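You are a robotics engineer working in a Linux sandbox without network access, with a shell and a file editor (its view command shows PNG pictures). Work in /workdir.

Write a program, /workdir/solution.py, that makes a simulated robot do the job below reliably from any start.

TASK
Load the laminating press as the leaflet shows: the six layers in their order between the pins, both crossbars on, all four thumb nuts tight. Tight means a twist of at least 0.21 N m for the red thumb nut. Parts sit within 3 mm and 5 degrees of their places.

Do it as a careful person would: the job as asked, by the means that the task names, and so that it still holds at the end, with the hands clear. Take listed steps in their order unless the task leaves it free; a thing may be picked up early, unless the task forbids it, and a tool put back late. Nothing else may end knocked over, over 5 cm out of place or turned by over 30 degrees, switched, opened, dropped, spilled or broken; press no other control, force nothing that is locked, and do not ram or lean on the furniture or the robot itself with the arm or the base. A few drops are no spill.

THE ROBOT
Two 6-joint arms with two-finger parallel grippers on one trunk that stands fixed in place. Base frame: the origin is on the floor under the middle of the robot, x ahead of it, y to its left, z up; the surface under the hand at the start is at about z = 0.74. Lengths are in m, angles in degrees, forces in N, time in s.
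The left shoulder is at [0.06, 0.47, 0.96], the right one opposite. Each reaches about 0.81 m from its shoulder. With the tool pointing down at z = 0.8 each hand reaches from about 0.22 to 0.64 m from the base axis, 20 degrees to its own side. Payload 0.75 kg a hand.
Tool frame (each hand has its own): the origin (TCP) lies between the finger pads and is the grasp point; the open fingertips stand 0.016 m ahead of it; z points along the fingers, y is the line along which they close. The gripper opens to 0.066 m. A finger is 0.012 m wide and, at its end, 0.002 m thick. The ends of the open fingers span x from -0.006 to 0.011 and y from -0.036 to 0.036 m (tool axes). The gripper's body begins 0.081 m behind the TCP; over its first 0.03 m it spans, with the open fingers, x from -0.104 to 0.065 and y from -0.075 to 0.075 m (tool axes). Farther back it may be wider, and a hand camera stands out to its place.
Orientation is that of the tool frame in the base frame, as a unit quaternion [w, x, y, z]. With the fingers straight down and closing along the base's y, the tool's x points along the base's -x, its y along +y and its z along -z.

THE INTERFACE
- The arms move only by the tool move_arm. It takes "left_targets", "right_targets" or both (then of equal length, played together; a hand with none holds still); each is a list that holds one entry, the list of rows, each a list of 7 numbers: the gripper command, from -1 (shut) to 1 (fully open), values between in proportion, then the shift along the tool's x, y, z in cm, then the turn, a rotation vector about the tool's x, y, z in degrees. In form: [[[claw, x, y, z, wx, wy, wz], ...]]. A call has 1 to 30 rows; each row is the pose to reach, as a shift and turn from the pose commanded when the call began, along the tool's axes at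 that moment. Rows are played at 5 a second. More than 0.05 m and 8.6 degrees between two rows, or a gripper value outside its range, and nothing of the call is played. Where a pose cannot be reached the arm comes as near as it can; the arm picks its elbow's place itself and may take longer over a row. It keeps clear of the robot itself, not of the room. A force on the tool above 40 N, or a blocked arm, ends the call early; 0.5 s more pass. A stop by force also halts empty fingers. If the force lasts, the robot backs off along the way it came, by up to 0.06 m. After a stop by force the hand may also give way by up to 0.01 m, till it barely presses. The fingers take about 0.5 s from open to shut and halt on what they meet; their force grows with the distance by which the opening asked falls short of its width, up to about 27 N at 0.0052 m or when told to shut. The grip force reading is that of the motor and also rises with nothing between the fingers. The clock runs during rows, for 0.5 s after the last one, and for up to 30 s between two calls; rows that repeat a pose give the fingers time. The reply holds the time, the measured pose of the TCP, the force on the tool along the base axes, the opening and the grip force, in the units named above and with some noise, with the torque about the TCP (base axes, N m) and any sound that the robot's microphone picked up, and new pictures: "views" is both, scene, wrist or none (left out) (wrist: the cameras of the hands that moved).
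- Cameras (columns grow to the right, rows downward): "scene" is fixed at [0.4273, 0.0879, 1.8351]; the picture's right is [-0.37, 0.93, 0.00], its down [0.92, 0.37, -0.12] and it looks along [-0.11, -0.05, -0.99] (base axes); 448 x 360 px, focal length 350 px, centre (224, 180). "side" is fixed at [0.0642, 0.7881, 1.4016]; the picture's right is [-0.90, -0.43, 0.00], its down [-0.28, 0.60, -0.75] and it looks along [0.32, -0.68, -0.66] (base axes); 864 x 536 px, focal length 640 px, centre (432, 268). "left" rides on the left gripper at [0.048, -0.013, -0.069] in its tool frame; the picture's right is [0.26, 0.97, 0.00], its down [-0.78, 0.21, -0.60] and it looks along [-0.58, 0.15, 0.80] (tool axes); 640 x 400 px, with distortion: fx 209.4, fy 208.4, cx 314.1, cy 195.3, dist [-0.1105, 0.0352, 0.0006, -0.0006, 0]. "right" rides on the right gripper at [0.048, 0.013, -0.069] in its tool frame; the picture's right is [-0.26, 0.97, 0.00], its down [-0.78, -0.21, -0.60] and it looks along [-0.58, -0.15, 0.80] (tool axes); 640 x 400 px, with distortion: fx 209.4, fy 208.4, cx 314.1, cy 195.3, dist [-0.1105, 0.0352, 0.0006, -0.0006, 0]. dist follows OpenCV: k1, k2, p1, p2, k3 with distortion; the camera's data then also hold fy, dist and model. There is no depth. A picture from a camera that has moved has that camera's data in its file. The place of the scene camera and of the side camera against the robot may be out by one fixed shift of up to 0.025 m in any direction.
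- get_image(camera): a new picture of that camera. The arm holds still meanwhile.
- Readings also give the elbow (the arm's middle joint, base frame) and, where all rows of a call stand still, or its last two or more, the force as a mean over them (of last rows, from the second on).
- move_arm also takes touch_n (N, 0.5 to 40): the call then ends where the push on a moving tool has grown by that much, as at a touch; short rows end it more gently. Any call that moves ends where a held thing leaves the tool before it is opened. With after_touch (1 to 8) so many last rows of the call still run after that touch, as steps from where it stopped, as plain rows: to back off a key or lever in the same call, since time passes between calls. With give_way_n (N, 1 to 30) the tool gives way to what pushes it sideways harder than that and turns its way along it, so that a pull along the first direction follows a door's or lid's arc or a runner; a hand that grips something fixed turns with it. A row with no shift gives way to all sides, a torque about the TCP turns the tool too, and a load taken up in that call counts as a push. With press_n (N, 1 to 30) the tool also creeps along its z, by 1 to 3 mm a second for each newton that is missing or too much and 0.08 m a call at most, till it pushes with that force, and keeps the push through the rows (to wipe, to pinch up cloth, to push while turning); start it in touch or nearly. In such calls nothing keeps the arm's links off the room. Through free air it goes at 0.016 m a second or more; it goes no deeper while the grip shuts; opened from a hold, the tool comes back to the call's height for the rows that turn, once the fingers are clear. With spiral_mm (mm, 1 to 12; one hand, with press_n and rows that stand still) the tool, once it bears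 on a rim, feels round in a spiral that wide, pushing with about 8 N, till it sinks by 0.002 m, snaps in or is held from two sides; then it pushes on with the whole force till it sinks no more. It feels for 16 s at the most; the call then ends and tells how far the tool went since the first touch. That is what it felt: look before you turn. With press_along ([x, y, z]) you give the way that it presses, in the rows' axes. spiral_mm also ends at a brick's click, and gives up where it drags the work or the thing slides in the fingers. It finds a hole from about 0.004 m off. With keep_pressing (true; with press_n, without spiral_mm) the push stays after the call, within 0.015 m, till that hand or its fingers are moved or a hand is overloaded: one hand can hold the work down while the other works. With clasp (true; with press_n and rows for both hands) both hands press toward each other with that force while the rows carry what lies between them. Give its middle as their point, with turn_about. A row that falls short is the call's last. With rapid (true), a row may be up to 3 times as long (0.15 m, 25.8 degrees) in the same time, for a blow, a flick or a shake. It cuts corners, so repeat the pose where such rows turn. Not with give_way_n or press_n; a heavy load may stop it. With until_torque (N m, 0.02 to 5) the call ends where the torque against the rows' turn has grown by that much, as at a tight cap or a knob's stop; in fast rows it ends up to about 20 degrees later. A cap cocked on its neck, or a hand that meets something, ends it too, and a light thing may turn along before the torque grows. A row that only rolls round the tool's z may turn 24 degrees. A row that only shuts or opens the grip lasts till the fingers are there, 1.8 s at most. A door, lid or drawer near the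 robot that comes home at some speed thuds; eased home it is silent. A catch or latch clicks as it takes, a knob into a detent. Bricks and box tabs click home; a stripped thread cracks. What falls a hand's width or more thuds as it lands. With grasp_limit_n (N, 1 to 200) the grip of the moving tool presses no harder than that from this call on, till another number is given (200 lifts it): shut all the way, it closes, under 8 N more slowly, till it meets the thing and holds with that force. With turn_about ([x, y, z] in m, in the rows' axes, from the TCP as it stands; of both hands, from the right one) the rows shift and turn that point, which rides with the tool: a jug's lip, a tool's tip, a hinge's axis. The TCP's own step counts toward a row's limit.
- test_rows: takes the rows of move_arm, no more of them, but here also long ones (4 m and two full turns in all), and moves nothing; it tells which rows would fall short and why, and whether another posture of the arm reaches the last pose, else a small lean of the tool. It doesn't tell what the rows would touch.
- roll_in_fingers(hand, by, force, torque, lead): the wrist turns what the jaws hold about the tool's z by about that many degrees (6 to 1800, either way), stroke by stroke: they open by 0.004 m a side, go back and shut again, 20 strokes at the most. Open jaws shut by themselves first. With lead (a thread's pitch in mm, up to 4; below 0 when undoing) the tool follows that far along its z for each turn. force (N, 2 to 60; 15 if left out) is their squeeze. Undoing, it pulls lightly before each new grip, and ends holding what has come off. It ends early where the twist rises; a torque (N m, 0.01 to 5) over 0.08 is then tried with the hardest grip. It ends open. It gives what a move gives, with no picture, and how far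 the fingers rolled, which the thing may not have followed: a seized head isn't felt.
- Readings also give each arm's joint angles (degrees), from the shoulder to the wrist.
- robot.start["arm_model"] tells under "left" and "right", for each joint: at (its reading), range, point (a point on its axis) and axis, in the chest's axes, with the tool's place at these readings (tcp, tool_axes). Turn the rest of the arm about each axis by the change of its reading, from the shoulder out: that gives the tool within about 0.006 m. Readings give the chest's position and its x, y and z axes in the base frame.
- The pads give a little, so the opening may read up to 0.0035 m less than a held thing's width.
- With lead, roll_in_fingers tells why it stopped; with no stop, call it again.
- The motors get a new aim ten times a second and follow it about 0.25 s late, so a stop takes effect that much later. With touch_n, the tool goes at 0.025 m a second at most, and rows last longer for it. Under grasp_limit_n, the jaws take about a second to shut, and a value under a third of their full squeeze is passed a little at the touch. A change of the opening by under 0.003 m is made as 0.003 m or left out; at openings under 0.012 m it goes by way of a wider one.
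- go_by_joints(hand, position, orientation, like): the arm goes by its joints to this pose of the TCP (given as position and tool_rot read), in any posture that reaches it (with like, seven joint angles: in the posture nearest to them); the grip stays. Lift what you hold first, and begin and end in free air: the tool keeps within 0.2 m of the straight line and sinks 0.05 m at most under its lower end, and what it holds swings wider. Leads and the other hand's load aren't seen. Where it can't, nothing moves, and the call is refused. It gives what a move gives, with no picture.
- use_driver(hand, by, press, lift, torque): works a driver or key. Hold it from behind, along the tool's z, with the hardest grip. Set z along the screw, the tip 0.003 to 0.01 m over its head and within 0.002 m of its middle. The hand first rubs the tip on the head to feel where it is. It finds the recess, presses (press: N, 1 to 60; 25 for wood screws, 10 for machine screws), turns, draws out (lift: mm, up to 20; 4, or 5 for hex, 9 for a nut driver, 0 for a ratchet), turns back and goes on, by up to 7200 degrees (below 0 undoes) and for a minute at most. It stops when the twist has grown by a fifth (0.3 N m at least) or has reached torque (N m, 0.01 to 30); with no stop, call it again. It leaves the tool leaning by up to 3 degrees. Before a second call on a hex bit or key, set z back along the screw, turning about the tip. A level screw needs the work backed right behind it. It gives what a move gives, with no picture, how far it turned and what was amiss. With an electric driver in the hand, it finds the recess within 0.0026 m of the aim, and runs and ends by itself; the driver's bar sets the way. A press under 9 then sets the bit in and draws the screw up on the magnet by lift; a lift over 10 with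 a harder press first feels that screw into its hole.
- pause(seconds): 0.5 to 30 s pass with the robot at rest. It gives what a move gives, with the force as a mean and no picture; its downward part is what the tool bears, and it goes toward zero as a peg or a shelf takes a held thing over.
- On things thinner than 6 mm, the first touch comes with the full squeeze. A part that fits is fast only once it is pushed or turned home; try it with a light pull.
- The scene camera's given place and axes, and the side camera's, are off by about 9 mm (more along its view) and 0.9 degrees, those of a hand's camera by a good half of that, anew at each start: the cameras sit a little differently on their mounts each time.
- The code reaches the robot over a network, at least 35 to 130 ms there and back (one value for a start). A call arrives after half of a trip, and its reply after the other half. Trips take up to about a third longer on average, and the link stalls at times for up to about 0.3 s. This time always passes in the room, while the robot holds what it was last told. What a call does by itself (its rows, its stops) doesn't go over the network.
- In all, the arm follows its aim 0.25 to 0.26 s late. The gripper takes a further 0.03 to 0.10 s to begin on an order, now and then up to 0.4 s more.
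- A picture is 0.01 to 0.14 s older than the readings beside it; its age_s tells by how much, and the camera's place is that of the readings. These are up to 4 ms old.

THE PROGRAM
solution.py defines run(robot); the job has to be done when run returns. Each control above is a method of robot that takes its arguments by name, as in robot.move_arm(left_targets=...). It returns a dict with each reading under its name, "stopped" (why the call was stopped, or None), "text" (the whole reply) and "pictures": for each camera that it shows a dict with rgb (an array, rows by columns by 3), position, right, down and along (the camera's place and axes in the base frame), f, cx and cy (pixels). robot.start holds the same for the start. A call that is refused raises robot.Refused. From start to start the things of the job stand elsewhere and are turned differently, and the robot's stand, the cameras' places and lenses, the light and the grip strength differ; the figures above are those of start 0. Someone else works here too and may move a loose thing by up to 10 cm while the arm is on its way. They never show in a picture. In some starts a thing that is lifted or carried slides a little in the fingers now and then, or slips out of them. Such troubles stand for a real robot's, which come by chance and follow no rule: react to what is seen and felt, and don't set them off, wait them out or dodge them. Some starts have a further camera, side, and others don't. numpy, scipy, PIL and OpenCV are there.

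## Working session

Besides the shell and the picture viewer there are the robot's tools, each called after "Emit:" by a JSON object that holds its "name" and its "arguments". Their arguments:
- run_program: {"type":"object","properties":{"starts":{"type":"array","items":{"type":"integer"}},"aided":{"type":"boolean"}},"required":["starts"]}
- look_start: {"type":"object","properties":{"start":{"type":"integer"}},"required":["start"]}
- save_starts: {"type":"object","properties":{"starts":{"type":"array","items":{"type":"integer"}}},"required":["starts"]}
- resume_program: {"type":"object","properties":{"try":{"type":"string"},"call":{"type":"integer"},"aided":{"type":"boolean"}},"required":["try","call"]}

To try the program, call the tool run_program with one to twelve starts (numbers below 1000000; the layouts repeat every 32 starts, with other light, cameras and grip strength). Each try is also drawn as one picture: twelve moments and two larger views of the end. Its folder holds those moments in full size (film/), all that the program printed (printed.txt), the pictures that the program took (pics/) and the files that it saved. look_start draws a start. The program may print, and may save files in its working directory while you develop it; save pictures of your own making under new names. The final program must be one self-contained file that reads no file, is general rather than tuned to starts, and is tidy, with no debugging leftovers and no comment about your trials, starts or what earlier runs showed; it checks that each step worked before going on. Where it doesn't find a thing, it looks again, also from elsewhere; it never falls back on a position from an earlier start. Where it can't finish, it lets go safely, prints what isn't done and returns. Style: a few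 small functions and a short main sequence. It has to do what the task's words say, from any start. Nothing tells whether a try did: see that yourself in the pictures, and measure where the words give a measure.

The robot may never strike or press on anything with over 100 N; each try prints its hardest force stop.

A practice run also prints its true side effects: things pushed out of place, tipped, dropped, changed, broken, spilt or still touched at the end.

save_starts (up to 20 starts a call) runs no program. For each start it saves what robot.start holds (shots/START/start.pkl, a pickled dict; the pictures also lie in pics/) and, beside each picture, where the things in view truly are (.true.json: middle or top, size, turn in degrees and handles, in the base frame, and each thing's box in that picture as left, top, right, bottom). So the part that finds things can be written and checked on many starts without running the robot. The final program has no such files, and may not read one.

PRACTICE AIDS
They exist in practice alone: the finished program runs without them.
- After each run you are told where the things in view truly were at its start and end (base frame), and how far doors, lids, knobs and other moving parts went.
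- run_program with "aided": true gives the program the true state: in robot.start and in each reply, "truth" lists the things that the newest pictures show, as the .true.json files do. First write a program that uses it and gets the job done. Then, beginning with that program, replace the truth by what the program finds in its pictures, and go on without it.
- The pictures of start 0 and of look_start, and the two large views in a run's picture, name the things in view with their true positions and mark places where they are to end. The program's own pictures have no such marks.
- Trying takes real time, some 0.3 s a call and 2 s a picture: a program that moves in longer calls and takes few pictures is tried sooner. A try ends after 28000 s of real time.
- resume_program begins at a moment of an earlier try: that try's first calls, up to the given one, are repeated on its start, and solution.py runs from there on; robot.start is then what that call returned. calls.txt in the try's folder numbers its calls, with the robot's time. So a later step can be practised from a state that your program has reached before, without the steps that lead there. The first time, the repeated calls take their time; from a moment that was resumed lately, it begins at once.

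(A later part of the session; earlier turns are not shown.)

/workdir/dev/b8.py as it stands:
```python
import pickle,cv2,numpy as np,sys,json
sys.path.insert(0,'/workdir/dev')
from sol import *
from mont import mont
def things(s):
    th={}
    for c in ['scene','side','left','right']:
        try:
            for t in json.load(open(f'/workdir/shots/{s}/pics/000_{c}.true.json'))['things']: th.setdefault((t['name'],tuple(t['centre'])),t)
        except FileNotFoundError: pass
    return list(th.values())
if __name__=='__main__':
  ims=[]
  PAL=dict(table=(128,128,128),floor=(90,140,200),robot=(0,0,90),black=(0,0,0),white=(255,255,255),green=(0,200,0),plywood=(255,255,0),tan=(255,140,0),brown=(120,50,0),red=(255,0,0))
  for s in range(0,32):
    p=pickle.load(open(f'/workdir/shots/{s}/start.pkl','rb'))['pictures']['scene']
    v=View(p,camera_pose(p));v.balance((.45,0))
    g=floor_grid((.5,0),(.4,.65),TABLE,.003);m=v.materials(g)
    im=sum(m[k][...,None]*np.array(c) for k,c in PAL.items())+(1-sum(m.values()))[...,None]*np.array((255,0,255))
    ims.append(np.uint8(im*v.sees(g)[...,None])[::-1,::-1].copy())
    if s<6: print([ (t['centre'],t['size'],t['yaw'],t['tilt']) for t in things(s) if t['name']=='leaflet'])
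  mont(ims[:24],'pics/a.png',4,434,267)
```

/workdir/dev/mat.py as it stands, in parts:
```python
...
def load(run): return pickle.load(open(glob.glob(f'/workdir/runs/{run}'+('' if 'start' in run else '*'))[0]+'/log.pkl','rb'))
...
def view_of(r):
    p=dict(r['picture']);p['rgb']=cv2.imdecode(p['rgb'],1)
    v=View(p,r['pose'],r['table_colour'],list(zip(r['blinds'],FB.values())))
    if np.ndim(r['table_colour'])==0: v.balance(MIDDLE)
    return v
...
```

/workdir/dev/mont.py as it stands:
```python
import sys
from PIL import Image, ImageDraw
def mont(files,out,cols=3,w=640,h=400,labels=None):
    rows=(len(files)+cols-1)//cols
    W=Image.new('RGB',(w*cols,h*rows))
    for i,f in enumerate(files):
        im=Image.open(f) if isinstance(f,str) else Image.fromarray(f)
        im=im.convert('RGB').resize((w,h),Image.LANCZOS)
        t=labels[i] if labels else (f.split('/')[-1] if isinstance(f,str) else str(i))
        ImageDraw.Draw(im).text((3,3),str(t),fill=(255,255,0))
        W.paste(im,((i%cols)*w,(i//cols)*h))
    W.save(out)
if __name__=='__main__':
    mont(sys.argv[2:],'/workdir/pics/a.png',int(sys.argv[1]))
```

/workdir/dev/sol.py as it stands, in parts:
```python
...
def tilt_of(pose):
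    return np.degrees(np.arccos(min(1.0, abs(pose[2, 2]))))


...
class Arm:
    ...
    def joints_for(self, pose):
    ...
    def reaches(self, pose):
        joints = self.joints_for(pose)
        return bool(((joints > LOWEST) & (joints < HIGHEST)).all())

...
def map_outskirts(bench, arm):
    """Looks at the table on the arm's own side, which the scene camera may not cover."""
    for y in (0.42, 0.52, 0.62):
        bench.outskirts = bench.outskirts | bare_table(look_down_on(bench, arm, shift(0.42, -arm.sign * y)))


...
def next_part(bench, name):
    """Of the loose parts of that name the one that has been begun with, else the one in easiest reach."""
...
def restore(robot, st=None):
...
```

```bash
cd /workdir && cat src/p5_plans.py src/p7_nuts.py src/p9_main.py src/dbg.py
```

```text
# ---------------------------------------------------------------- planning grasps

def loft(*sections):
    """Points that fill the body through rectangles (z, x from, x to, y from, y to), given in mm."""
    sections = np.array(sections, float)
    spaced = lambda a, b: np.linspace(a, b, 2 + int(np.max(abs(b - a)) / 9))
    return np.array([(x, y, z) for a, b in zip(sections, sections[1:]) for z, x0, x1, y0, y1 in spaced(a, b)
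                     for x in spaced(x0, x1) for y in spaced(y0, y1)]) / 1000


Grasp = namedtuple("Grasp", "cost approach held opening")
ALL_LEANS, LOADING_LEANS = range(-180, 180, 6), range(-12, 31, 6)  # with others the camera would not see the bed
EASY_REACH, UPRIGHT_REACH = 0.56, 0.577
STAND_EDGE = 0.182, np.inf, 0.83  # the robot keeps its hands out of what lies behind and below this
BED_GYRATION = 0.1015  # about a stud; it sets how the bed swings round when that stud is pulled
FINGER = loft((16, -3, 9, 0, 2), (-14, -13, 15, 3, 17), (-50, -28, 28, 6, 27), (-76, -20, 20, 6, 28))
BODY = np.vstack([loft((-76, -20, 20, -76, 76), (-100, -28, 28, -76, 76)),
                  loft((-73, 45, 58, -28, 28), (-84, 20, 64, -28, 28)),
                  loft((-97, -102, -95, -24, 24), (-120, -116, -30, -24, 24)),
                  loft((-135, -35, 35, -35, 35), (-170, -35, 35, -35, 35))])


def crowding(arm, tool, opening, heights):
    """The cost of what the fingers brush when the hand comes straight down to that pose; infinite if it cannot."""
    if not (arm.reaches(tool) and arm.reaches(raised(tool))):
        return np.inf
    finger = FINGER + (0, opening / 2, 0)
    hand = finger, finger * (1, -1, 1), BODY
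    if (apply(arm.forward(arm.joints_for(tool)), np.vstack(hand)) < STAND_EDGE).all(1).any():
        return np.inf
    *fingers, body = (apply(tool, points) for points in hand)
    depths = [(heights[cells(points)] - points[:, 2]).max() for points in fingers]
    if max(depths) > 0.007 or (body[:, 2] - np.maximum(heights[cells(body)], REST_TOP)).min() < 0.004:
        return np.inf
    return sum(2 + 200 * depth for depth in depths if depth > 0)


def span(thing, grasp):
    """The thing's width between the fingers."""
    return thing.size[2 if abs(grasp[2, 1]) > 0.7 else 1]


def grip_ways(thing, leans):
    """The face to come from, the offset from the middle, four angles of the hand, and the fingers' spare room."""
    askew, slacks = (0, -5, 5, -12, 12, -24, 24), (0.014, 0.008)
    if thing.round:
        return itertools.product([0], [0], range(0, 360, 15), leans, [0], [0], slacks)
    faces = [face for face in (0, 90, -90) if (thing.pose @ turn(x=face))[2, 2] > 0.35]
    offsets = np.linspace(-0.42, 0.42, 21) * thing.size[0]
    leans = [lean for lean in leans if abs(lean) <= (18 if thing.thin else 54)]
    skews = askew[:3] if thing.thin and tilt_of(thing.pose) < 10 else askew
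    return itertools.product(faces, offsets, (0, 180), leans, skews, [0] if thing.is_layer else askew, slacks)


def grip_cost(way):
    face, offset, _, lean, skew, swivel, slack = way
    return (abs(face) / 20 + abs(offset) / 0.016 + (offset / 0.04) ** 2 + abs(lean) / 12 - lean / 100
            + abs(skew) / 4 + abs(swivel) / 5 + 1.5 * (slack < 0.01))


def grasps(thing, leans):
    """Grasps of a thing, in its frame, the cheapest first. Closing fingers square a thing that they meet askew."""
    for way in sorted(grip_ways(thing, leans), key=grip_cost):
        face, offset, yaw, lean, skew, swivel, slack = way
        width, height = thing.size[[2, 1] if face else [1, 2]]
        depth = min(height + 0.004, 0.01, max(height, thing.pose[2, 3] - TABLE) + 0.002)
        pinch = shift(offset, 0, -thing.size[2] / 2) @ turn(x=face) @ shift(z=height / 2 - depth + 0.004)
        deeper = thing.is_layer * width / 2 * np.sin(np.radians(abs(skew)))
        tool = turn(z=yaw) @ turn(y=lean) @ DOWN @ shift(-0.003, 0, 0.004 + deeper - FINGER_END)
        approach = pinch @ turn(x=skew) @ turn(z=swivel) @ tool
        yield Grasp(grip_cost(way), approach, pinch @ tool, width + slack + abs(swivel) / 1500)


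def alike(thing, pose):
    """The poses that cannot be told from this one."""
    return [pose @ turn(z=yaw) for yaw in range(0, 360, 20 if thing.round else 180)]


def plan_grasp(bench, arm, thing, goal, leans):
    """The cheapest grasp that has room both where the thing lies and at its goal, or None."""
    heights, best = height_map(bench.all_but(thing)), (np.inf, None)
    for grasp in grasps(thing, leans):
        if grasp.cost >= best[0]:
            break
        tool = thing.pose @ grasp.approach
        cost = grasp.cost + crowding(arm, tool, grasp.opening + 0.002, heights) + abs(arm.joints_for(tool)[5]) / 500
        if cost < best[0] and plan_goal(arm, thing, grasp.held, goal, heights) is not None:
            best = cost, grasp
    return best[1]


def tipping(thing, grasp):
    """How a held thing must be tipped on its support for the hand to lean by no more than 45 degrees."""
    axis, excess = np.cross(grasp[:3, 2], (0, 0, -1)), np.degrees(np.arccos(min(1, -grasp[2, 2]))) - 45
    tip = turn(*axis / (norm(axis) + 1e-9) * max(0, excess))
    return shift(z=-thing.size[2] - apply(tip, thing.surface)[:, 2].min()) @ tip


def plan_goal(arm, thing, grasp, goal, heights, centre=None):
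    """Of the goal's like poses that have room the one from which the camera sees most of the bed, or None."""
    def cost(pose):
        tool = pose @ grasp
        return abs(arm.joints_for(tool)[5]) / 5000 + (0 if centre is None else norm((tool @ arm.mount - centre)[:2, 3]))

    tip = tipping(thing, grasp)
    poses = [pose @ tip for pose in alike(thing, goal) if arm.reaches(pose @ tip @ grasp)]
    return next((pose for pose in sorted(poses, key=cost)
                 if crowding(arm, shift(z=0.003) @ pose @ grasp, span(thing, grasp) + 0.01, heights) < np.inf), None)


def radius(arm, pose):
    return norm((pose[:3, 3] - arm.base[:3, 3] - arm.shoulder)[:2])


def nearest_arm(bench, pose):
    return min(bench.arms, key=lambda arm: radius(arm, pose))


def parking_place(bench, arm, part):
    """A pose on bare table within easy reach, near the part and away from the bed; else where it lay."""
    points = floor_grid(MIDDLE, HALF, TABLE + part.size[2], CELL)
    reach, from_bed, from_part = (norm((points - at)[..., :2], axis=-1) for at in
                                  (arm.shoulder + arm.base[:3, 3], bench.bed.pose[:3, 3], part.pose[:3, 3]))
    awkward = (reach < 0.27) | (reach > 0.55) | (points[..., 0] < 0.3)
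    cost = from_part + 3 * np.maximum(0, 0.35 - from_bed) + 9 * awkward
    taken = ~bench.bare | (height_map(bench.all_but(part)) > TABLE)
    places = []
    for yaw in range(0, 180, 30):
        costs = cost + 9 * (correlate(taken, footprint(part, yaw, CELL, 0.022) < 0) > 0.5)
        at = np.unravel_index(costs.argmin(), costs.shape)
        places.append((costs[at], shift(*points[at]) @ turn(z=yaw)))
    cost, pose = min(places, key=lambda place: place[0])
    return pose if cost < 9 else part.home


def plan_slide(bench, arm, part):
    """A pose to press the shut fingers on a part, and the way to draw it into the open."""
    def cost(way):
        around = cells(apply(shift(*way) @ part.pose, part.face * (1 + 0.04 / part.size)))
        return np.mean((heights[around] > TABLE) | ~bench.smooth[around]) + radius(arm, shift(*way) @ part.pose)

    heights = height_map(bench.all_but(part))
    way = min((0.03 * turn(z=heading)[:3, 0] for heading in range(0, 360, 15)), key=cost)
    for lean, yaw in itertools.product((0, 15, 30, 45), (0, 180, 90, -90)):
        tool = part.pose @ turn(z=yaw) @ turn(y=lean) @ DOWN @ shift(-0.003, 0, -FINGER_END)
        if crowding(arm, tool, 0, heights) == 0 and arm.reaches(shift(*way) @ tool):
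            return tool, way
    raise Trouble(f"the {part.name} cannot be gripped")


def stud_grip(bench, stud, heading, heights):
    """An arm and a tool pose to pull a stud that way, as low down as there is room."""
    for height, side in itertools.product((0.03, 0.05, 0.077), (90, -90)):
        tips = shift(*apply(bench.bed.pose, (*stud, height))) @ turn(z=heading + side) @ DOWN
        arm, tool = nearest_arm(bench, tips), tips @ shift(-0.002, 0, -FINGER_END)
        if not crowding(arm, tool, 0.046, heights):
            return arm, tool
    return None, None


def in_the_way(bench, pose):
    """The loose parts that the bed would touch at that pose, or that it would leave no room to be gripped."""
    def room(part, at):
        middle = bench.bed.solids[0].distance(apply(inv(at), part.pose[:3, 3]))
        return min(bench.bed.distance(part, at) - 0.01, middle - part.size[1] / 2 - 0.03)

    return [part for part in bench.loose() if norm((part.pose - pose)[:2, 3]) < 0.27
            and room(part, pose) < min(0, room(part, bench.bed.pose) - 0.002)]


def slides(bench, stud, heading):
    """Step by step, the way that a stud is pulled and the bed's pose, as far as the table is smooth."""
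    def blocked(at):
        return (~bench.smooth[cells(apply(at, bench.bed.solids[0].edges[0][::3]))]).sum()

    pose, step = bench.bed.pose, 0.006 * turn(z=heading)[:3, 0]
    for count in range(1, 15):
        swing = np.degrees(np.cross(pose[:3, :2] @ stud, step)[2] / BED_GYRATION ** 2)
        pose = shift(*step) @ pose @ shift(*stud) @ turn(z=swing) @ inv(shift(*stud))
        if blocked(pose) > blocked(bench.bed.pose) + 2:
            return
        yield step * count, pose


def plan_drag(bench, cost_of, staying):
    """The pull on a stud that slides the bed to its cheapest pose: arm, grip, way and the parts in that way."""
    bed, heights, best = bench.bed, height_map(bench.all_but()), (np.inf, None)
    for stud, heading in itertools.product(STUDS, range(0, 360, 15)):
        (arm, tool), parts = stud_grip(bench, stud, heading, heights), set()
        for way, pose in slides(bench, stud, heading) if arm else ():
            parts = parts | set(in_the_way(bench, pose))
            if parts & set(staying) or radius(arm, shift(*way) @ tool) > UPRIGHT_REACH:
                break
            gain = cost_of(bed.pose) - cost_of(pose) - 0.15 * norm(way) - 0.0003 * abs(gap(bed.pose, pose)[5])
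            if gain > 0.003 and 0.025 * len(parts) - gain < best[0]:
                best = 0.025 * len(parts) - gain, (arm, tool, way, parts)
    return best[1]


# ---------------------------------------------------------------- tightening

BARS_TOP, PITCH, FREE_WAY, STROKE = 0.065, 0.00125, 2160, 320
TIGHT, FIRM = 0.36, 0.55  # readings in N m, the least and the aim; they include about 0.08 of the wrist's friction


def measure_nut(bench, arm, nut):
    """Finds the bed, and how far down its stud the nut has got."""
    view = arm.look()
    bench.track_bed(view)
    guesses = [nut.pose @ shift(z=z) for z in (-0.004, 0.004)]
    pose, share = view.fit(nut, nut.pose, (0.001, 0.001, 0.005, 0.3, 0.3, 0.01), guesses=guesses, reaches=(5, 3, 2, 2))
    note('  nut', gap(nut.pose, pose) * MM, share, nut.seat[2, 3], truth('nut', pose))  #DBG
    if share < 0.5:
        raise Trouble("a thumb nut is not on its stud")
    nut.seat = nut.seat @ shift(z=gap(nut.pose, pose)[2])
    nut.pose = pose


def centre_on_nut(bench, arm, nut):
    measure_nut(bench, arm, nut)
    height = bench.bed.pose[2, 3] + BARS_TOP + 0.007 + FINGER_END
    tool = upright(arm, *nut.pose[:2, 3], height, arm.sign * arm.joints[5])
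    if norm((tool - arm.pose)[:3, 3] * (1, 1, 0.5)) > 0.0015:
        arm.move(tool, 0.03)
        arm.settle(tool, 0.001)
        arm.relax()


def stroke(arm, nut):
    """Turns the nut through one stroke, or till it is firm or the fingers slip. Gives how far it went slack."""
    arm.roll(-STROKE / 2)
    arm.grip(0)
    if not holds(arm, nut.size[1]):
        raise Trouble("the fingers missed a thumb nut")
    gripped, angle, slack, nut.twist = arm.pose, 0, 0, 0
    seen = []  #DBG
    while angle < min(STROKE, slack + 40) and nut.twist < FIRM:
        step = min(STROKE - angle, max(4, (FREE_WAY - nut.turned) / 2))
        angle, nut.turned = angle + step, nut.turned + step
        nut.twist = max(nut.twist, arm.roll(angle - STROKE / 2))
        slack = angle if nut.twist < TIGHT else slack
        seen.append(round(100 * arm.reply[arm.side + '_ft_torque'][2]))  #DBG
        if norm((arm.pose - gripped)[:2, 3]) > 0.004:
            break
    note('  stroke', angle, slack, nut.twist, arm.opening, norm((arm.pose - gripped)[:2, 3]), seen)  #DBG
    arm.grip(nut.size[1] + 0.014)
    nut.seat = nut.seat @ shift(z=-PITCH * angle / 360)
    return slack


def screw_down(bench, nut):
    """Turns a nut till it is tight, but by little more than its free way, lest it tip the crossbar."""
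    arm = nearest_arm(bench, nut.pose)
    bring_within_reach(bench, arm, nut.seat)
    bench.track_bed(look_down_on(bench, arm, bench.bed.pose))
    arm.grip(nut.size[1] + 0.014)
    arm.move(upright(arm, *nut.pose[:2, 3], CARRY_HEIGHT))
    slack = 0
    for _ in range(FREE_WAY // STROKE + 1):
        centre_on_nut(bench, arm, nut)
        slack += stroke(arm, nut)
        if nut.twist >= TIGHT:
            break
    note('SCREWED', slack, nut.twist, nut.seat[2, 3])  #DBG
    rise(arm)
    return slack


def tighten(bench):
    """Goes round the nuts until none of them gives any more."""
    nuts = sorted((part for part in bench.parts if part.round), key=lambda nut: nut.pose[1, 3])
    for _ in range(5):
        if max([attempt(bench, screw_down, nut) for nut in nuts]) <= 30:
            break
    if any(nut.twist < TIGHT or nut.seat[2, 3] > BARS_TOP + nut.size[2] + 0.003 for nut in nuts):
        raise Trouble("a thumb nut is not tight on its crossbar")


def all_parts():
    cork = lambda: layer("cork pad", "tan", 0.005)
    return [cork(), layer("green backing strip", "green", 0.002), layer("plywood core", "plywood", 0.015),
            layer("white laminate strip", "white", 0.002), cork(), layer("black caul", "black", 0.018),
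            crossbar(), crossbar(), thumb_nut(), thumb_nut(), thumb_nut(), thumb_nut()]


def steps(parts):
    """For each part in its order, its name and the seats on the bed that it may take."""
    height = 0.0
    for part in parts:
        if part.is_layer:
            height += part.size[2]
            yield part.name, [shift(z=height)]
        elif part.round:
            yield part.name, [shift(x, y, STUD_TOP) for x, y in STUDS]
        else:
            yield part.name, [shift(x, 0, height + part.size[2]) @ turn(z=90) for x, _ in STUDS[::2]]


def learn_arm(bench, arm):
    """Calibrates an arm on the bed, which has to stay where it is meanwhile."""
    before = bench.bed.pose
    calibrate(arm, bench.bed)
    map_outskirts(bench, arm)
    bench.survey()
    if apart(before, bench.bed.pose) > 0.005:
        raise Trouble("the press bed has been moved")


def withdraw(bench):
    let_go(bench)
    bench.make_way()


def run(robot):
    bench = Bench(robot, all_parts())
    try:
        attempt(bench, Bench.survey)
        for arm in bench.arms:
            attempt(bench, learn_arm, arm)
        for name, seats in steps(bench.parts):
            attempt(bench, load_part, name, seats)
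            save(bench)  #DBG
        tighten(bench)
        print("The press is loaded and its four thumb nuts are tight.")
    except (Trouble, robot.Refused) as trouble:
        left_over = ", ".join(part.name for part in bench.parts if part.seat is None) or "nothing"
        print(f"Stopped: {trouble}. Not loaded: {left_over}. The thumb nuts are not all tight.")
    with contextlib.suppress(Trouble, robot.Refused):
        attempt(bench, withdraw)
import pickle, time, traceback
np.set_printoptions(precision=4, suppress=True, linewidth=200)
LOG, TRACE, VIEWS, FALLEN = [], [], [], []
MM = np.repeat([1000, 1], 3)


def note(*a):
    def f(v):
        if isinstance(v, np.ndarray) and v.shape == (4, 4):
            return f"<{v[0,3]:.4f} {v[1,3]:.4f} {v[2,3]:.4f} y{yaw_of(v):.1f} t{tilt_of(v):.1f}>"
        if isinstance(v, (float, np.floating)): return f"{round(v, 4):.3g}"
        if isinstance(v, np.ndarray) and v.ndim == 1: return '[' + ' '.join(f"{x:.4f}".rstrip('0') if abs(x) < .1 else f"{x:.2f}" for x in v) + ']'
        return str(v)
    TRACE.append(f"{len(LOG)} v{len(VIEWS) - 1}: " + ' '.join(f(v) for v in a))


class Spy:
    def __init__(self, robot):
        self.robot, self.start, self.Refused = robot, robot.start, robot.Refused

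    def __getattr__(self, name):
        def call(**kw):
            r = getattr(self.robot, name)(**kw)
            LOG.append((name, kw, {k: v for k, v in r.items() if k != 'pictures'}))
            odd = [l for l in r['text'].split('\n') if not l.startswith(('left_', 'right_', 'time', 'chest')) and 'allow a turn' not in l]
            if odd and name != 'get_image' and 'every row' not in odd[0]: note('  TEXT', name, ' | '.join(odd)[:400])
            return r
        return call


_init, _fit = View.__init__, View.fit


def _vinit(self, *a, **k):
    _init(self, *a, **k)
    self.rec = dict(call=len(LOG), picture=self.picture, pose=self.pose, table_colour=self.table_colour,
                    blinds=[p for p, s in self.blinds], fits=[])
    VIEWS.append(self.rec)


def _vfit(self, thing, expected, spread, others=(), *a, **k):
    pose, share = _fit(self, thing, expected, spread, others, *a, **k)
    self.rec['fits'].append(dict(name=thing.name, expected=expected, spread=spread, pose=pose, share=share, cam=self.pose,
                                 others=[(o.name, o.pose) for o in others],
                                 uv=np.float32(self.project(apply(pose, self.outline(thing, pose, others)[0])))))
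    return pose, share


View.__init__, View.fit = _vinit, _vfit


def truth(name, near=None):
    for n, kw, r in LOG[::-1]:
        c = [t for t in r.get('truth') or [] if name in t['name']]
        if c:
            if near is not None: c = [min(c, key=lambda t: norm(np.subtract(t['centre'], near[:3, 3])))]
            return [(t['centre'], t['yaw'], t['tilt']) for t in c]


def save(bench):
    st = dict(bed=bench.bed.pose, leaflet=bench.leaflet.pose, scene_pose=bench.scene_pose, free=np.packbits(bench.bare), outskirts=np.packbits(bench.outskirts & np.ones_like(bench.bare)), smooth=np.packbits(bench.smooth),
              parts=[(p.pose, p.seat) for p in bench.parts], rails=np.float32(bench.rails.surface), flags=[(p.fell, p.handled) for p in bench.parts],
              arms=[{k: getattr(a, k) for k in ('bias', 'base', 'mount', 'aim', 'table_colour', 'claw', 'shoulder', 'upper', 'forearm', 'hand', 'kink', 'joints', 'pose', 'opening', 'drift', 'side', 'sign')} for a in bench.arms])
    STATES[len(LOG)] = pickle.loads(pickle.dumps(st))


STATES = {}
_run = run


def run(robot):
    t0 = time.process_time()
    try:
        _run(Spy(robot))
    except Exception:
        TRACE.append(traceback.format_exc()); print(traceback.format_exc().splitlines()[-1])
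    finally:
        note('cpu', time.process_time() - t0)
        open('trace.txt', 'w').write('\n'.join(TRACE) + '\n')
        for v in VIEWS:
            v['picture'] = dict(v['picture']); v['picture']['rgb'] = cv2.imencode('.jpg', np.asarray(v['picture']['rgb']), [cv2.IMWRITE_JPEG_QUALITY, 96, cv2.IMWRITE_JPEG_SAMPLING_FACTOR, cv2.IMWRITE_JPEG_SAMPLING_FACTOR_444])[1]
        for v in VIEWS: v['fits'] = v['fits'] if len(v['fits']) < 30 else v['fits'][-24:]
        pickle.dump(dict(log=LOG, views=VIEWS, states=STATES, fallen=FALLEN), open('log.pkl', 'wb'))


def restore(robot, st=None):
    import base64, zlib
    st = st or pickle.loads(zlib.decompress(base64.b64decode(STATE)))
    b = Bench.__new__(Bench)
    b.robot, b.bed, b.leaflet, b.parts, b.arms = robot, press_bed(), leaflet(), all_parts(), []
    b.rails = Thing('rests', 'tan', (0.01, 0.01, 0.01)); b.rails.pose = np.eye(4)
    b.bed.pose, b.leaflet.pose, b.scene_pose = st['bed'], st['leaflet'], st['scene_pose']
    shape = floor_grid(MIDDLE, HALF, TABLE, CELL).shape[:2]
    b.bare, b.smooth, b.outskirts = (np.unpackbits(st.get(k, st['free']))[:shape[0] * shape[1]].reshape(shape) > 0 for k in ('free', 'smooth', 'outskirts'))
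    for p, (pose, seat) in zip(b.parts, st['parts']): p.pose, p.seat = pose, seat
    for p, f in zip(b.parts, st.get('flags', [])): p.fell, p.handled = f
    b.rails.surface = st.get('rails', b.rails.surface)
    for d in st['arms']:
        a = Arm.__new__(Arm); a.__dict__.update(d); a.robot = robot; a.load = a.grasp = None
        a.blinds = {side: finger_blind(side) for side in (-1, 1)}
        b.arms.append(a)
    return b
```

```bash
cd /workdir && cat src/p6_handling.py
```

```text
# ---------------------------------------------------------------- finding loose parts

def look_down_on(bench, arm, pose, swivel=0):
    """Takes a picture from above, with the thing's length across it unless the hand is to swivel."""
    bench.make_way(arm)
    x, y = toward = (pose[:3, 3] - arm.base[:3, 3] - arm.shoulder)[:2]
    lean = np.degrees(np.arcsin(min(0.7, (norm(toward) - np.clip(norm(toward), 0.25, 0.52)) / 0.42))) / norm(toward)
    swing = np.degrees(np.arctan2(y, x))
    yaw = swing + wrap(yaw_of(pose) + 90 - swing, 180) + swivel
    arm.claw = 1.0
    arm.move(shift(*pose[:2, 3], TABLE + 0.02) @ turn(y * lean, -x * lean) @ turn(z=yaw) @ DOWN @ shift(z=-0.2))
    return arm.look()


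def map_outskirts(bench, arm):
    """Looks at the table on the arm's own side, which the scene camera may not cover."""
    for y in (0.42, 0.52, 0.62):
        bench.outskirts = bench.outskirts | bare_table(look_down_on(bench, arm, shift(0.42, -arm.sign * y)))


def measure(view, part, others):
    """Finds a loose part near where it was seen last, level unless it is clearly not. Tells how well it fits."""
    guess, score = view.search(part, part.pose[:2, 3], (0.025, 0.025), part.pose[2, 3], 0.002, part.covers)
    if score < 0.03:
        return 0.0
    toward_eye = (view.pose - guess)[:3, 3] / (view.pose - guess)[2, 3]
    guesses = [shift(*toward_eye * z) @ guess for z in (-0.014, -0.007, 0.007, 0.014)]
    pose, share = view.fit(part, guess, (0.01, 0.01, 0.008, 0.15, 1, 5), others, guesses, (5, 3, 2, 2))
    tilts = [each @ turn(x=roll) for each in (guess, guesses[0], guesses[-1]) for roll in (-14, 0, 14)]
    tilted = view.fit(part, guess, (0.01, 0.01, 0.008, 6, 6, 5), others, tilts)
    note('  measure', part.name, guess, score, pose, share, *tilted, truth(part.name, pose))  #DBG
    if tilted[1] > share + 0.15:
        pose, share = tilted
    if share > 0.5:
        part.pose = pose
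    return share


def lookalikes(view, part, others):
    """The poses, at any height and tilt, at which the part's outline and colour fit the picture best."""
    middle, fits = shift(z=-part.size[2] / 2), []
    if part.round:
        tilts = [turn(z=yaw) @ turn(x=roll) for yaw in range(0, 360, 30) for roll in (35, 90)] + [turn(), turn(x=180)]
    else:
        tilts = [turn(y=pitch) @ turn(x=roll) for pitch in (-18, 0, 18) for roll in range(-60, 91, 30)]
    for z in TABLE + part.size[2] + np.arange(0, 0.11, 0.025):
        guess, _ = view.search(part, part.pose[:2, 3], (0.05, 0.05), z, 0.002, set(COLOURS) - {part.colour}, others)
        fits += [view.fit(part, guess @ middle @ tilt @ inv(middle), (0.02, 0.02, 0.02, 15, 15, 8),
                          reaches=(12, 8, 6, 4, 3, 2, 2)) for tilt in tilts]
    return [pose for pose, _ in sorted(fits, key=lambda fit: -fit[1] - view.shows(part, fit[0], others))[:8]]


def find_fallen(bench, arm, part):
    """Finds a part that may lie anyhow, by looking from three sides. Tells how well it fits."""
    views = [look_down_on(bench, arm, level(part.pose, 0) @ shift(y=aside), swivel)
             for aside, swivel in ((-0.07, -70), (0.07, 70), (0, 0))]
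    others, best = [other for other in bench.parts if other is not part and other.pose is not None], (0.0, part.pose)
    for view in views:
        for pose in lookalikes(view, part, others):
            merit = 0
            for each in views:
                pose, share = each.fit(part, pose, (0.003, 0.003, 0.003, 3, 3, 2), [bench.bed], (), (6, 4, 3, 2, 2))
                merit += share * each.shows(part, pose, others) ** 0.5 / len(views)
            best = max(best, (merit, pose), key=lambda fit: fit[0])
    note('FALLEN', part.name, part.pose, *best, best[1][2, :3], truth(part.name, best[1]))  #DBG
    FALLEN.append(dict(view=len(VIEWS) - 3, name=part.name, start=part.pose, index=bench.parts.index(part), call=len(LOG))); save(bench)  #DBG
    merit, pose = best
    if merit > 0.4:
        part.pose = pose if part.round or pose[2, 2] > 0 else pose @ shift(z=-part.size[2]) @ turn(x=180)
    return merit, views[-1]


def look_around(bench, part):
    """Searches the table with the hands' cameras for a part that the scene camera does not show."""
    others, part.lost = [other for other in bench.parts if other is not part and other.pose is not None], False
    for arm, (out, bearing) in itertools.product(bench.arms, ((0.33, 10), (0.33, 45), (0.5, 55), (0.5, 30), (0.5, 5))):
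        spot = shift(*arm.shoulder) @ turn(z=arm.sign * bearing) @ shift(out) @ turn(z=90)
        view = look_down_on(bench, arm, spot)
        pose, score = view.search(part, spot[:2, 3], (0.2, 0.2), REST_TOP + part.size[2], 0.003, part.covers, others)
        note('  around', pose, score)  #DBG
        if score > 0.15:
            part.pose, part.fell = pose, True
            return
    raise Trouble(f"no {part.name} is in sight")


def covers(view, upper, lower):
    """Whether one part lies on the other, by the colour where they cross."""
    points = apply(lower.pose, lower.face)
    crossing = points[beside(upper, points, -0.001)]
    if len(crossing) < 3:
        return False
    materials = view.materials(crossing)
    return materials[upper.colour].mean() > materials[lower.colour].mean()


def inspect(bench, arm, part):
    """Measures a part and its neighbours from above. Gives the neighbour that lies on it, if any."""
    share, view = find_fallen(bench, arm, part) if part.fell else (0, look_down_on(bench, arm, part.pose))
    near = [other for other in bench.loose() if other is not part and part.distance(other) < 0.04]
    for other in near:
        measure(view, other, [])
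    if not part.fell:
        share = measure(view, part, [other for other in near if not other.thin])
    upper = next((other for other in near if covers(view, other, part)), None)
    if upper is None and share < 0.5:
        part.fell, part.lost = True, part.fell
        raise Trouble(f"the {part.name} is not where it was")
    part.home = part.pose
    points = floor_grid(part.pose[:2, 3], (0.12, 0.12), REST_TOP - 0.002, CELL)
    rails = view.sees(points - (0, 0, 0.012), [part, bench.bed, *near], 0.004) & view.sees(points, [part], 0.004)
    bench.rails.surface = points[rails & (view.materials(points)["tan"] > 0.6)]
    return upper


def watch(arm):
    """Measures how the load sits in the fingers. Gives the picture."""
    part, view, expected = arm.load, arm.look(), arm.pose @ inv(arm.grasp)
    spread = (0.003, 0.001, 0.003, 2, 5, 0.01 if part.round else 1)
    part.pose, share = view.fit(part, expected, spread, reaches=(5, 3, 2, 2))
    if share < 0.75:
        pivot = arm.grasp @ shift(0.003, 0, FINGER_END)
        guesses = [expected @ pivot @ shift(x, 0, z) @ turn(y=pitch) @ inv(pivot)
                  for x, z, pitch in itertools.product((-0.005, 0.005), (-0.003, 0.003), (-20, -10, -4, 4, 10, 20))]
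        part.pose, share = view.fit(part, expected, np.multiply(spread, 3), guesses=guesses)
    note('  watch', gap(expected, part.pose) * MM, share, arm.opening)  #DBG
    if share < 0.5 or not holds(arm, part.size[1]):
        raise Trouble(f"the {part.name} has slipped")
    if part.thin:  # it goes between the pins however it is rolled, so the hand need not make up for that
        _, y, z = part.pose[:3, :3].T @ arm.pose[:3, 1]
        part.pose = part.pose @ turn(x=np.degrees(np.arctan(z / y)))
    arm.grasp = inv(part.pose) @ arm.pose
    return view


# ---------------------------------------------------------------- handling

TRIES = 8


def holds(arm, width):
    return arm.claw == -1 and -0.006 < arm.opening - width < 0.004


def raised(tool):
    return shift(z=max(0.0, CARRY_HEIGHT - tool[2, 3])) @ tool


def drawn_back(tool, distance):
    """The pose shifted upward along the faces of the fingers."""
    up = tool[2, :3] * (1, 0, 1)
    return tool @ shift(*up / norm(up) * distance)


def rise(arm):
    """Goes up, slowly at first."""
    clear = drawn_back(arm.pose, 0.02)
    arm.move(clear, 0.04)
    if clear[2, 3] < CARRY_HEIGHT - 0.005:
        arm.move(raised(clear), 0.1)


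def pull_stud(arm, grip, way):
    arm.grip(0.046)
    arm.move(raised(grip))
    arm.move(grip, 0.05)
    arm.grip(0)
    goal = aim = shift(*way) @ grip
    for _ in range(3):
        arm.move(aim, 0.02)
        aim = shift(*np.clip((goal - arm.pose)[:2, 3], -0.008, 0.008)) @ aim
    arm.relax()
    arm.grip(0.046)
    rise(arm)


def drag_bed(bench, cost_of, staying=()):
    """Slides the bed by a stud so as to lower the cost of its pose, or clears the way for that. Tells if it could."""
    plan = plan_drag(bench, cost_of, staying)
    if plan is None:
        return False
    arm, grip, way, parts = plan
    if parts:
        put_aside(bench, parts.pop(), staying)
        return True
    before = bench.bed.pose
    bench.track_bed(look_down_on(bench, arm, before))
    if norm((bench.bed.pose - before)[:2, 3]) < 0.008:
        pull_stud(arm, level(bench.bed.pose, 0) @ inv(level(before, 0)) @ grip, way)
        bench.survey()
        note('DRAGGED', arm.side, way, before, bench.bed.pose, cost_of(bench.bed.pose))  #DBG
    return True


def bring_within_reach(bench, arm, seat):
    """Slides the bed nearer if the seat is too far away, and so that both arms can still get at it."""
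    def cost_of(pose):
        for_both = sum(max(EASY_REACH, radius(each, pose)) for each in bench.arms) / 2
        return max(EASY_REACH, radius(arm, pose @ seat)) + for_both

    for _ in range(12):
        if radius(arm, bench.bed.pose @ seat) < UPRIGHT_REACH or not drag_bed(bench, cost_of):
            return


def close_in(arm, part, grasp):
    """Brings the open fingers to just over the part and measures it again from there."""
    arm.move(raised(drawn_back(part.pose @ grasp.approach, 0.025)))
    for _ in range(3):
        expected = part.pose
        arm.move(drawn_back(expected @ grasp.approach, 0.025), 0.03 if part.fell else 0.08)
        tilt = 0.05 if tilt_of(expected) < 2 else 1.5
        view, spread = arm.look(), np.array([0.004, 0.004, 0.003, tilt, tilt, 0.01 if part.round else 2])
        pose, share = view.fit(part, expected, spread)
        if share < 0.7 and part.fell:
            guesses = [shift(z=z) @ expected for z in (-0.006, 0.006, 0.012)]
            pose, share = view.fit(part, expected, 3 * spread, (), guesses, (12, 8, 5, 3, 2, 2))
        note('  near', gap(expected, pose) * MM, share, truth(part.name, pose))  #DBG
        if share < 0.55:
            raise Trouble(f"the {part.name} is not where it was")
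        part.pose = pose
        if norm(gap(expected, pose)[:3]) < 0.004:
            return


def pick_up(bench, arm, part, grasp):
    bench.make_way(arm)
    arm.grip(grasp.opening)
    close_in(arm, part, grasp)
    arm.move(part.pose @ grasp.approach, 0.01)
    if part.pose[2, 3] > TABLE + 0.008:
        arm.settle(part.pose @ grasp.approach, 0.0015)
    note('  at', gap(part.pose @ grasp.approach, arm.pose) * MM)  #DBG
    arm.grip(0, 12 if part.thin else 200)
    part.handled = True
    if not holds(arm, span(part, grasp.held)):
        part.fell = True
        raise Trouble(f"the fingers missed the {part.name}")
    arm.load, arm.grasp = part, grasp.held @ shift(*gap(part.pose @ grasp.approach, arm.pose)[:3] * (1, 0, 1))
    rise(arm)


def release(arm):
    arm.grip(arm.opening + 0.009)
    arm.load = None
    rise(arm)


def set_down(bench, arm, place):
    """Puts the held part down at that place or, if the hand has no room there, back where it lay."""
    part = arm.load
    place = plan_goal(arm, part, arm.grasp, place, height_map(bench.all_but(part)) - 0.005)
    if place is None:
        place = part.home
    arm.move(raised(place @ arm.grasp))
    arm.move(shift(z=0.016) @ place @ arm.grasp, 0.1)
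    arm.move(shift(z=0.002 if part.thin else -0.002) @ place @ arm.grasp, 0.01)
    part.pose, part.fell = place, tilt_of(place) > 10
    release(arm)


def enter_guides(bench, arm, seat):
    """Lines the held part up over its pins or studs and lowers it a little. Tells whether it went on."""
    part, bed = arm.load, bench.bed

    def tool(height):
        return bed.pose @ shift(z=part.guides + height + part.size[2] - seat[2, 3]) @ seat @ arm.grasp

    for _ in range(3):
        aimed = tool(0.007)
        arm.move(aimed, 0.04)
        bench.track_bed(watch(arm), part)
        if norm(gap(aimed, tool(0.007)) * (1, 1, 1, 0.001, 0.001, 0.002)) < 0.003:
            break
    arm.settle(tool(0.004), 0.001)
    arm.move(tool(-0.008), 0.01)
    note('  entered', gap(tool(-0.008), arm.pose) * MM)  #DBG
    arm.wiggle()
    note('  wiggled', gap(tool(-0.008), arm.pose) * MM)  #DBG
    watch(arm)
    highest = apply(inv(bed.pose) @ part.pose, part.face * (1, 0, 1))[:, 2].max()
    note('  depth', 1000 * (part.guides + part.size[2] - highest))  #DBG
    return highest < part.guides + part.size[2] - 0.003


def carry_over(bench, arm, seat):
    """Brings the held part over its seat. Gives that one of the seat's like poses which suits the grip."""
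    part, bed = arm.load, bench.bed
    watch(arm)
    for _ in range(4):
        goal = plan_goal(arm, part, arm.grasp, bed.pose @ seat, height_map(bench.all_but(part)) - 0.005, bed.pose)
        if goal is None:
            break
        seat, tool = inv(bed.pose) @ goal, goal @ arm.grasp
        arm.move(raised(tool))
        bench.track_bed(watch(arm), part)
        if apart(tool, bed.pose @ seat @ arm.grasp) < 0.008:
            return seat
    raise Trouble(f"the {part.name} sits badly in the fingers")


def put_in(bench, arm, seat):
    """Carries the held part to its seat on the bed and lets it down there."""
    part, seat = arm.load, carry_over(bench, arm, seat)
    if not any(enter_guides(bench, arm, seat) for _ in range(6)):
        raise Trouble(f"the {part.name} does not go in")
    arm.move(bench.bed.pose @ shift(z=0.005 if part.thin else 0.003) @ seat @ arm.grasp, 0.02)
    note('  low', gap(bench.bed.pose @ seat @ arm.grasp, arm.pose) * MM)  #DBG
    release(arm)
    if not is_seated(bench, arm, part, seat):
        part.fell = True
        raise Trouble(f"the {part.name} does not lie in its place")


def is_seated(bench, arm, part, seat):
    """Looks whether the part lies in that seat, and if so keeps that in mind."""
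    view = look_down_on(bench, arm, bench.bed.pose)
    bench.track_bed(view, part)
    expected = bench.bed.pose @ seat
    pose, share = view.fit(part, expected, (0.001, 0.001, 0.001, 0.3, 0.3, 0.5), reaches=(3, 2, 2))
    note('SEATED', part.name, gap(expected, pose) * MM, share, view.shows(part, pose), truth(part.name, pose))  #DBG
    if share > 0.5 and view.shows(part, pose) > 0.3:
        part.seat, part.pose = seat, expected
    return part.seat is not None


def put_aside(bench, part, chain=()):
    """Moves a part to bare table, or else what lies on it or crowds it."""
    upper = inspect(bench, nearest_arm(bench, part.pose), part)
    if upper is not None and upper not in chain:
        return put_aside(bench, upper, (*chain, part))
    for arm in sorted(bench.arms, key=lambda arm: radius(arm, part.pose)):
        place = parking_place(bench, arm, part)
        grasp = plan_grasp(bench, arm, part, place, ALL_LEANS) if radius(arm, part.pose) < 0.8 else None
        note('ASIDE', part.name, arm.side, place, *(grasp or ())[:2]); save(bench)  #DBG
        if grasp is not None:
            pick_up(bench, arm, part, grasp)
            return set_down(bench, arm, place)
    make_room(bench, part, (*chain, part))


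def make_room(bench, part, staying):
    """Moves away what leaves the fingers no room beside a part, or else slides the part."""
    def closeness(bed_pose):
        return -min(0.045, bench.bed.distance(part, bed_pose))

    near = [other for other in bench.all_but(*staying) if part.distance(other) < 0.04]
    nearest = min(near, key=part.distance, default=None)
    if nearest in bench.loose():
        put_aside(bench, nearest, staying)
    elif nearest is not bench.bed or not drag_bed(bench, closeness, staying):
        slide_clear(bench, nearest_arm(bench, part.pose), part)


def slide_clear(bench, arm, part):
    tool, way = plan_slide(bench, arm, part)
    note('SLIDE', part.name, tool, way)  #DBG
    bench.make_way(arm)
    arm.grip(0)
    arm.move(raised(tool))
    arm.move(shift(z=0.016) @ tool, 0.08)
    arm.move(shift(z=-0.006) @ tool, 0.01)
    note('  pressed', gap(tool, arm.pose) * MM, arm.reply[arm.side + '_wrist_force'])  #DBG
    arm.move(shift(*way[:2], -0.006) @ tool, 0.02)
    note('  drawn', gap(shift(*way) @ tool, arm.pose) * MM, arm.reply[arm.side + '_wrist_force'])  #DBG
    rise(arm)
    part.pose, part.fell = shift(*way / 2) @ part.pose, True


def next_part(bench, name):
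    """Of the loose parts of that name the one that has been begun with, else the one in easiest reach."""
    def rank(part):
        reach = np.inf if part.pose is None else radius(nearest_arm(bench, part.pose), part.pose)
        return reach - part.handled - part.fell

    part = min((part for part in bench.parts if part.name == name and part.seat is None), key=rank)
    if part.pose is None or part.lost:
        look_around(bench, part)
    return part


def load_part(bench, name, seats):
    """Puts a loose part of that name on the nearest of the seats that are still open."""
    part = next_part(bench, name)
    taken = [other.seat for other in bench.seated() if other.name == name]
    seats = [seat for seat in seats if all(norm(gap(seat, other)[:3]) > 0.02 for other in taken)]
    for _ in range(5):
        arm = nearest_arm(bench, part.pose)
        seat = min(seats, key=lambda seat: radius(arm, bench.bed.pose @ seat))
        if not part.fell:
            bring_within_reach(bench, arm, seat)
        upper = inspect(bench, arm, part)
        for each in seats:
            if norm(gap(bench.bed.pose @ each, part.pose)[:3]) < 0.004 and is_seated(bench, arm, part, each):
                return
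        grasp = None if upper else plan_grasp(bench, arm, part, bench.bed.pose @ seat, LOADING_LEANS)
        note('PLAN', part.name, arm.side, radius(arm, part.pose), radius(arm, bench.bed.pose @ seat), *(grasp or ())[:2], upper and upper.name); save(bench)  #DBG
        if grasp is not None and span(part, grasp.held) == part.size[1]:
            pick_up(bench, arm, part, grasp)
            return put_in(bench, arm, seat)
        put_aside(bench, upper or part)
    raise Trouble(f"the {name} cannot be brought to the press")


def let_go(bench):
    """Puts down what a hand still holds and takes both hands clear."""
    for arm in bench.arms:
        part = arm.load
        if part is not None:
            part.pose, part.fell = level(arm.pose @ inv(arm.grasp), REST_TOP), True
        if part is not None and holds(arm, span(part, arm.grasp)):
            rise(arm)
            set_down(bench, arm, parking_place(bench, arm, part))
        elif arm.pose[2, 3] < CARRY_HEIGHT - 0.01:
            release(arm)
        arm.load = None


def attempt(bench, step, *arguments):
    """Runs a step. When it fails, everything is looked for anew and the step is tried again."""
    for tried in range(TRIES):
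        try:
            if tried:
                let_go(bench)
                bench.survey()
            return step(bench, *arguments)
        except (Trouble, bench.robot.Refused) as trouble:
            note('TROUBLE', trouble)  #DBG
            if tried == TRIES - 1:
                raise
```

```bash
cd /workdir && cat dev/off.py dev/sv.py dev/tr.sh dev/mkdrop.sh; ls dev; df -h /workdir | tail -1; du -sh runs
```

```text
import sys; sys.path.insert(0,'/workdir/dev')
from mat import *
def thing(name,pose=None):
    t=press_bed() if name=='press bed' else leaflet() if name=='leaflet' else next(p for p in all_parts() if p.name==name)
    t.pose=pose; return t
"""sv.py starts: offline survey on the saved start pictures (arms hide much)"""
import sys,json,os; sys.path.insert(0,'/workdir/dev')
import sol
from sol import *
from b8 import things
class R:
    def get_image(self,camera): return self.start
Bench.make_way=lambda *a:None
def hidden(b,v,pts):
    m=np.zeros(v.rgb.shape[:2],np.uint8)
    for a in b.arms:
        P=np.array([a.shoulder,b.robot.start[a.side+'_elbow'],apply(a.pose,(0,0,-.2)),apply(a.pose,(0,0,-.1)),apply(a.pose,(-.1,0,-.11)),apply(a.pose,(0,.05,-.09)),apply(a.pose,(0,-.05,-.09)),a.pose[:3,3]])
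        cv2.polylines(m,[np.int32(v.project(P))],False,1,60)
    u=np.clip(np.int32(v.project(pts)),0,(447,359));return m[u[:,1],u[:,0]].mean()
_sb=Bench.survey_bed
def sb(self,view):
    t=[t for t in T if 'press' in t['name']][0];tp=level(shift(*t['centre'])@turn(z=t['yaw']),BED_TOP);p0=view.pose
    try: _sb(self,view)
    except Trouble: pass
    if self.bed.pose is None or norm((self.bed.pose-tp)[:2,3])>.06:
        view.pose=self.scene_pose=p0;self.bed.pose=tp;self.rough=True
        dark=hidden(self,view,apply(tp,self.bed.face))
        if dark<.15: out.append(f'BED dark{dark:.2f}')
Bench.survey_bed=sb
for s in map(int,sys.argv[1:]):
    r=R();r.start=pickle.load(open(f'/workdir/shots/{s}/start.pkl','rb'));b=Bench(r,all_parts());T=things(s);sol.VIEWS.clear();out=[];b.rough=False
    try: b.survey()
    except Trouble as e: print(s,e);continue
    off=b.bed.pose[:2,3]-[t for t in T if 'press' in t['name']][0]['centre'][:2]
    p=r.start['pictures']['scene'];v=View(p,b.scene_pose);v.balance(MIDDLE)
    for t in T:
        c=[p for p in b.parts if p.name in t['name']]
        if not c: continue
        d=min([9]+[norm(p.pose[:2,3]-off-t['centre'][:2]) for p in c if p.pose is not None])
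        pts=apply(shift(*off)@shift(*t['centre'])@turn(z=t['yaw']),c[0].face)
        dark=hidden(b,v,pts)
        if d>.05+.03*b.rough and dark<.25: out.append(f"{t['name'][:8]} {d:.2f} dark{dark:.1f} seen{v.sees(pts).mean():.1f}")
    for L in [t for t in T if 'leaflet' in t['name']][:1]:
        e=(b.leaflet.pose[:2,3]-off-L['centre'][:2])*1000-(-25,0);y=wrap(yaw_of(b.leaflet.pose)-L['yaw'],180)
        if norm(e)>25+30*b.rough or abs(y)>5: out.append(f'leaflet {e.round()} {y:.0f}')
    if out: print(s,(off*1000).round(),out,flush=True)
#!/bin/bash
# tr.sh RUN [pattern]
grep -E "${2:-SEATED|PLAN|DRAG|TEXT|ASIDE|cpu|TROUBLE|SCREWED|Error|Trouble}" /workdir/runs/$1/trace.txt | cut -c1-${3:-170}
#!/bin/bash
# mkdrop.sh P_LAYER P_SMALL plain starts...
cd /workdir; python3 - "$@" <<'P'
import sys,pickle
keys=[list(pickle.load(open(f'shots/{s}/start.pkl','rb'))['left_position']) for s in sys.argv[3:]]
open('/tmp/drop.py','w').write(open('dev/drop.py').read().replace('PLAIN_KEYS',repr([[float(x) for x in k] for k in keys])).replace('P_LAYER',sys.argv[1]).replace('P_SMALL',sys.argv[2]))
P
python3 dev/build.py /tmp/drop.py; python3 -c "import ast;ast.parse(open('solution.py').read())"; python3 -m pyflakes solution.py 2>/dev/null
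a1.py
a10.py
a11.py
a2.py
a3.py
a4.py
a5.py
a5.txt
a6.py
a7.py
a8.py
a9.py
b1.py
b2.py
b3.py
b4.py
b5.py
b6.py
b7.py
b8.py
b9.py
base.py
build.py
col.py
drop.py
e0.py
e1.py
e2.py
e20.py
e21.py
e22.py
e3.py
e4.py
e5.py
e6.py
e7.py
e8.py
ed.py
fake.py
ff.py
geo.py
lint.py
mat.py
mkdrop.sh
mont.py
moved.py
off.py
plot.py
scn.py
show.py
slips.py
sol.py
src_026
src_028b
sv.py
t.py
tr.sh
turns.py
vis.py
/dev/vda        252G  4.1G   78G   6% /
2.0G	runs
```

```bash
cd /workdir && cat dev/mat.py | head -40; cat > dev/t.py <<'E'
import sys; sys.path.insert(0,'/workdir/dev')
from off import *
import sol
L=load('036_start114')
print(sorted(L['states']))
c=sorted(L['states'])[0]
b=restore(None,L['states'][c])
b.outskirts=False
# smoke: map_outskirts with a fake arm
vs=[i for i,v in enumerate(L['views']) if len(v['blinds'])==2]
print(vs[:20])
class FA: pass
for arm in b.arms:
    def move(pose,speed=0.2,arm=arm):
        print(arm.side,pose[:3,3],tilt_of(pose),arm.reaches(pose),arm.joints_for(pose).round())
    arm.move=move
    arm.look=lambda: view_of(L['views'][vs[3]]) if False else view_of(L,vs[3])
b.make_way=lambda *a:None
for arm in b.arms: map_outskirts(b,arm)
print(b.outskirts.shape,b.outskirts.sum())
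print(next_part(b,'cork pad').pose, next_part(b,'thumb nut').pose)
E
python3 dev/t.py
```

```text
"""mat.py run view.. : picture and its materials"""
import pickle,cv2,numpy as np,sys,glob
sys.path.insert(0,'/workdir/dev')
from sol import *
from mont import mont
PAL=dict(table=(128,128,128),floor=(90,140,200),robot=(0,0,90),black=(0,0,0),white=(255,255,255),green=(0,200,0),plywood=(255,255,0),tan=(255,140,0),brown=(120,50,0),red=(255,0,0))
def load(run): return pickle.load(open(glob.glob(f'/workdir/runs/{run}'+('' if 'start' in run else '*'))[0]+'/log.pkl','rb'))
FB={s:finger_blind(s) for s in(-1,1)}
def view_of(r):
    p=dict(r['picture']);p['rgb']=cv2.imdecode(p['rgb'],1)
    v=View(p,r['pose'],r['table_colour'],list(zip(r['blinds'],FB.values())))
    if np.ndim(r['table_colour'])==0: v.balance(MIDDLE)
    return v
def matim(v):
    h,w=v.rgb.shape[:2];px=np.stack(np.meshgrid(np.arange(w),np.arange(h)),-1);pr=v.project;v.project=lambda p:p
    m=v.materials(px);v.project=pr
    return np.uint8(sum(m[k][...,None]*np.array(c) for k,c in PAL.items() if k in m)+(1-sum(m.values()))[...,None]*np.array((255,0,255)))
if __name__=='__main__':
    V=load(sys.argv[1])['views'];ims=[]
    for i in sys.argv[2:]:
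        v=view_of(V[int(i)]);ims+=[v.picture['rgb'],matim(v)];print(v.table_colour)
        for f in V[int(i)]['fits']: print(f['name'],np.median(v.colours(apply(f['pose'],floor_grid((0,0),(.012,.012),0,.002))).reshape(-1,3),0))
    mont(ims,'/workdir/pics/a.png',2,600,600*ims[0].shape[0]//ims[0].shape[1])
[42, 68, 74, 129, 131, 149, 151, 171, 173, 190, 192, 212, 214, 236, 238, 254, 277, 305, 310, 334, 336, 361, 366, 390, 392]
[1, 2, 3, 4, 5, 6, 8, 9, 10, 11, 12, 13, 15, 16, 17, 18, 19, 20, 21, 22]
left [0.42 0.42 0.96] 0.0 True [  7.   2. 107.  -2.  70. -87.]Traceback (most recent call last):
  File "/workdir/dev/t.py", line 19, in <module>
    for arm in b.arms: map_outskirts(b,arm)
                       ~~~~~~~~~~~~~^^^^^^^
  File "/workdir/dev/sol.py", line 1009, in map_outskirts
    bench.outskirts = bench.outskirts | bare_table(look_down_on(bench, arm, shift(0.42, -arm.sign * y)))
                                                   ~~~~~~~~~~~~^^^^^^^^^^^^^^^^^^^^^^^^^^^^^^^^^^^^^^^^
  File "/workdir/dev/sol.py", line 1003, in look_down_on
    return arm.look()
           ~~~~~~~~^^
  File "/workdir/dev/t.py", line 17, in <lambda>
    arm.look=lambda: view_of(L['views'][vs[3]]) if False else view_of(L,vs[3])
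                                                              ~~~~~~~^^^^^^^^^
TypeError: view_of() takes 1 positional argument but 2 were given
```

```bash
cd /workdir && sed -i "s/view_of(L\['views'\]\[vs\[3\]\]) if False else view_of(L,vs\[3\])/view_of(L['views'][vs[3]])/" dev/t.py && python3 dev/t.py
```

```text
[42, 68, 74, 129, 131, 149, 151, 171, 173, 190, 192, 212, 214, 236, 238, 254, 277, 305, 310, 334, 336, 361, 366, 390, 392]
[1, 2, 3, 4, 5, 6, 8, 9, 10, 11, 12, 13, 15, 16, 17, 18, 19, 20, 21, 22]
left [0.42 0.42 0.96] 0.0 True [  7.   2. 107.  -2.  70. -87.]
left [0.42 0.52 0.96] 0.0 True [ -9.   2. 106.  -2.  70.  77.]
left [0.42 0.62 0.96] 0.0 True [-24.   8.  99.  -2.  72.  62.]
right [ 0.42 -0.42  0.96] 0.0 True [  9.   4. 104.   3.  75. -80.]
right [ 0.42 -0.52  0.96] 0.0 True [ -7.   3. 105.   3.  74.  84.]
right [ 0.42 -0.62  0.96] 0.0 True [-22.   7. 100.   3.  76.  69.]
(450, 750) 71080
[[ 0.0025 -1.      0.      0.4929]
 [ 1.      0.0025 -0.0064  0.3663]
 [ 0.0064  0.      1.      0.7578]
 [ 0.      0.      0.      1.    ]] [[ 1.      0.0003 -0.0019  0.5698]
 [-0.0003  1.     -0.      0.3663]
 [ 0.0019  0.      1.      0.755 ]
 [ 0.      0.      0.      1.    ]]
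```

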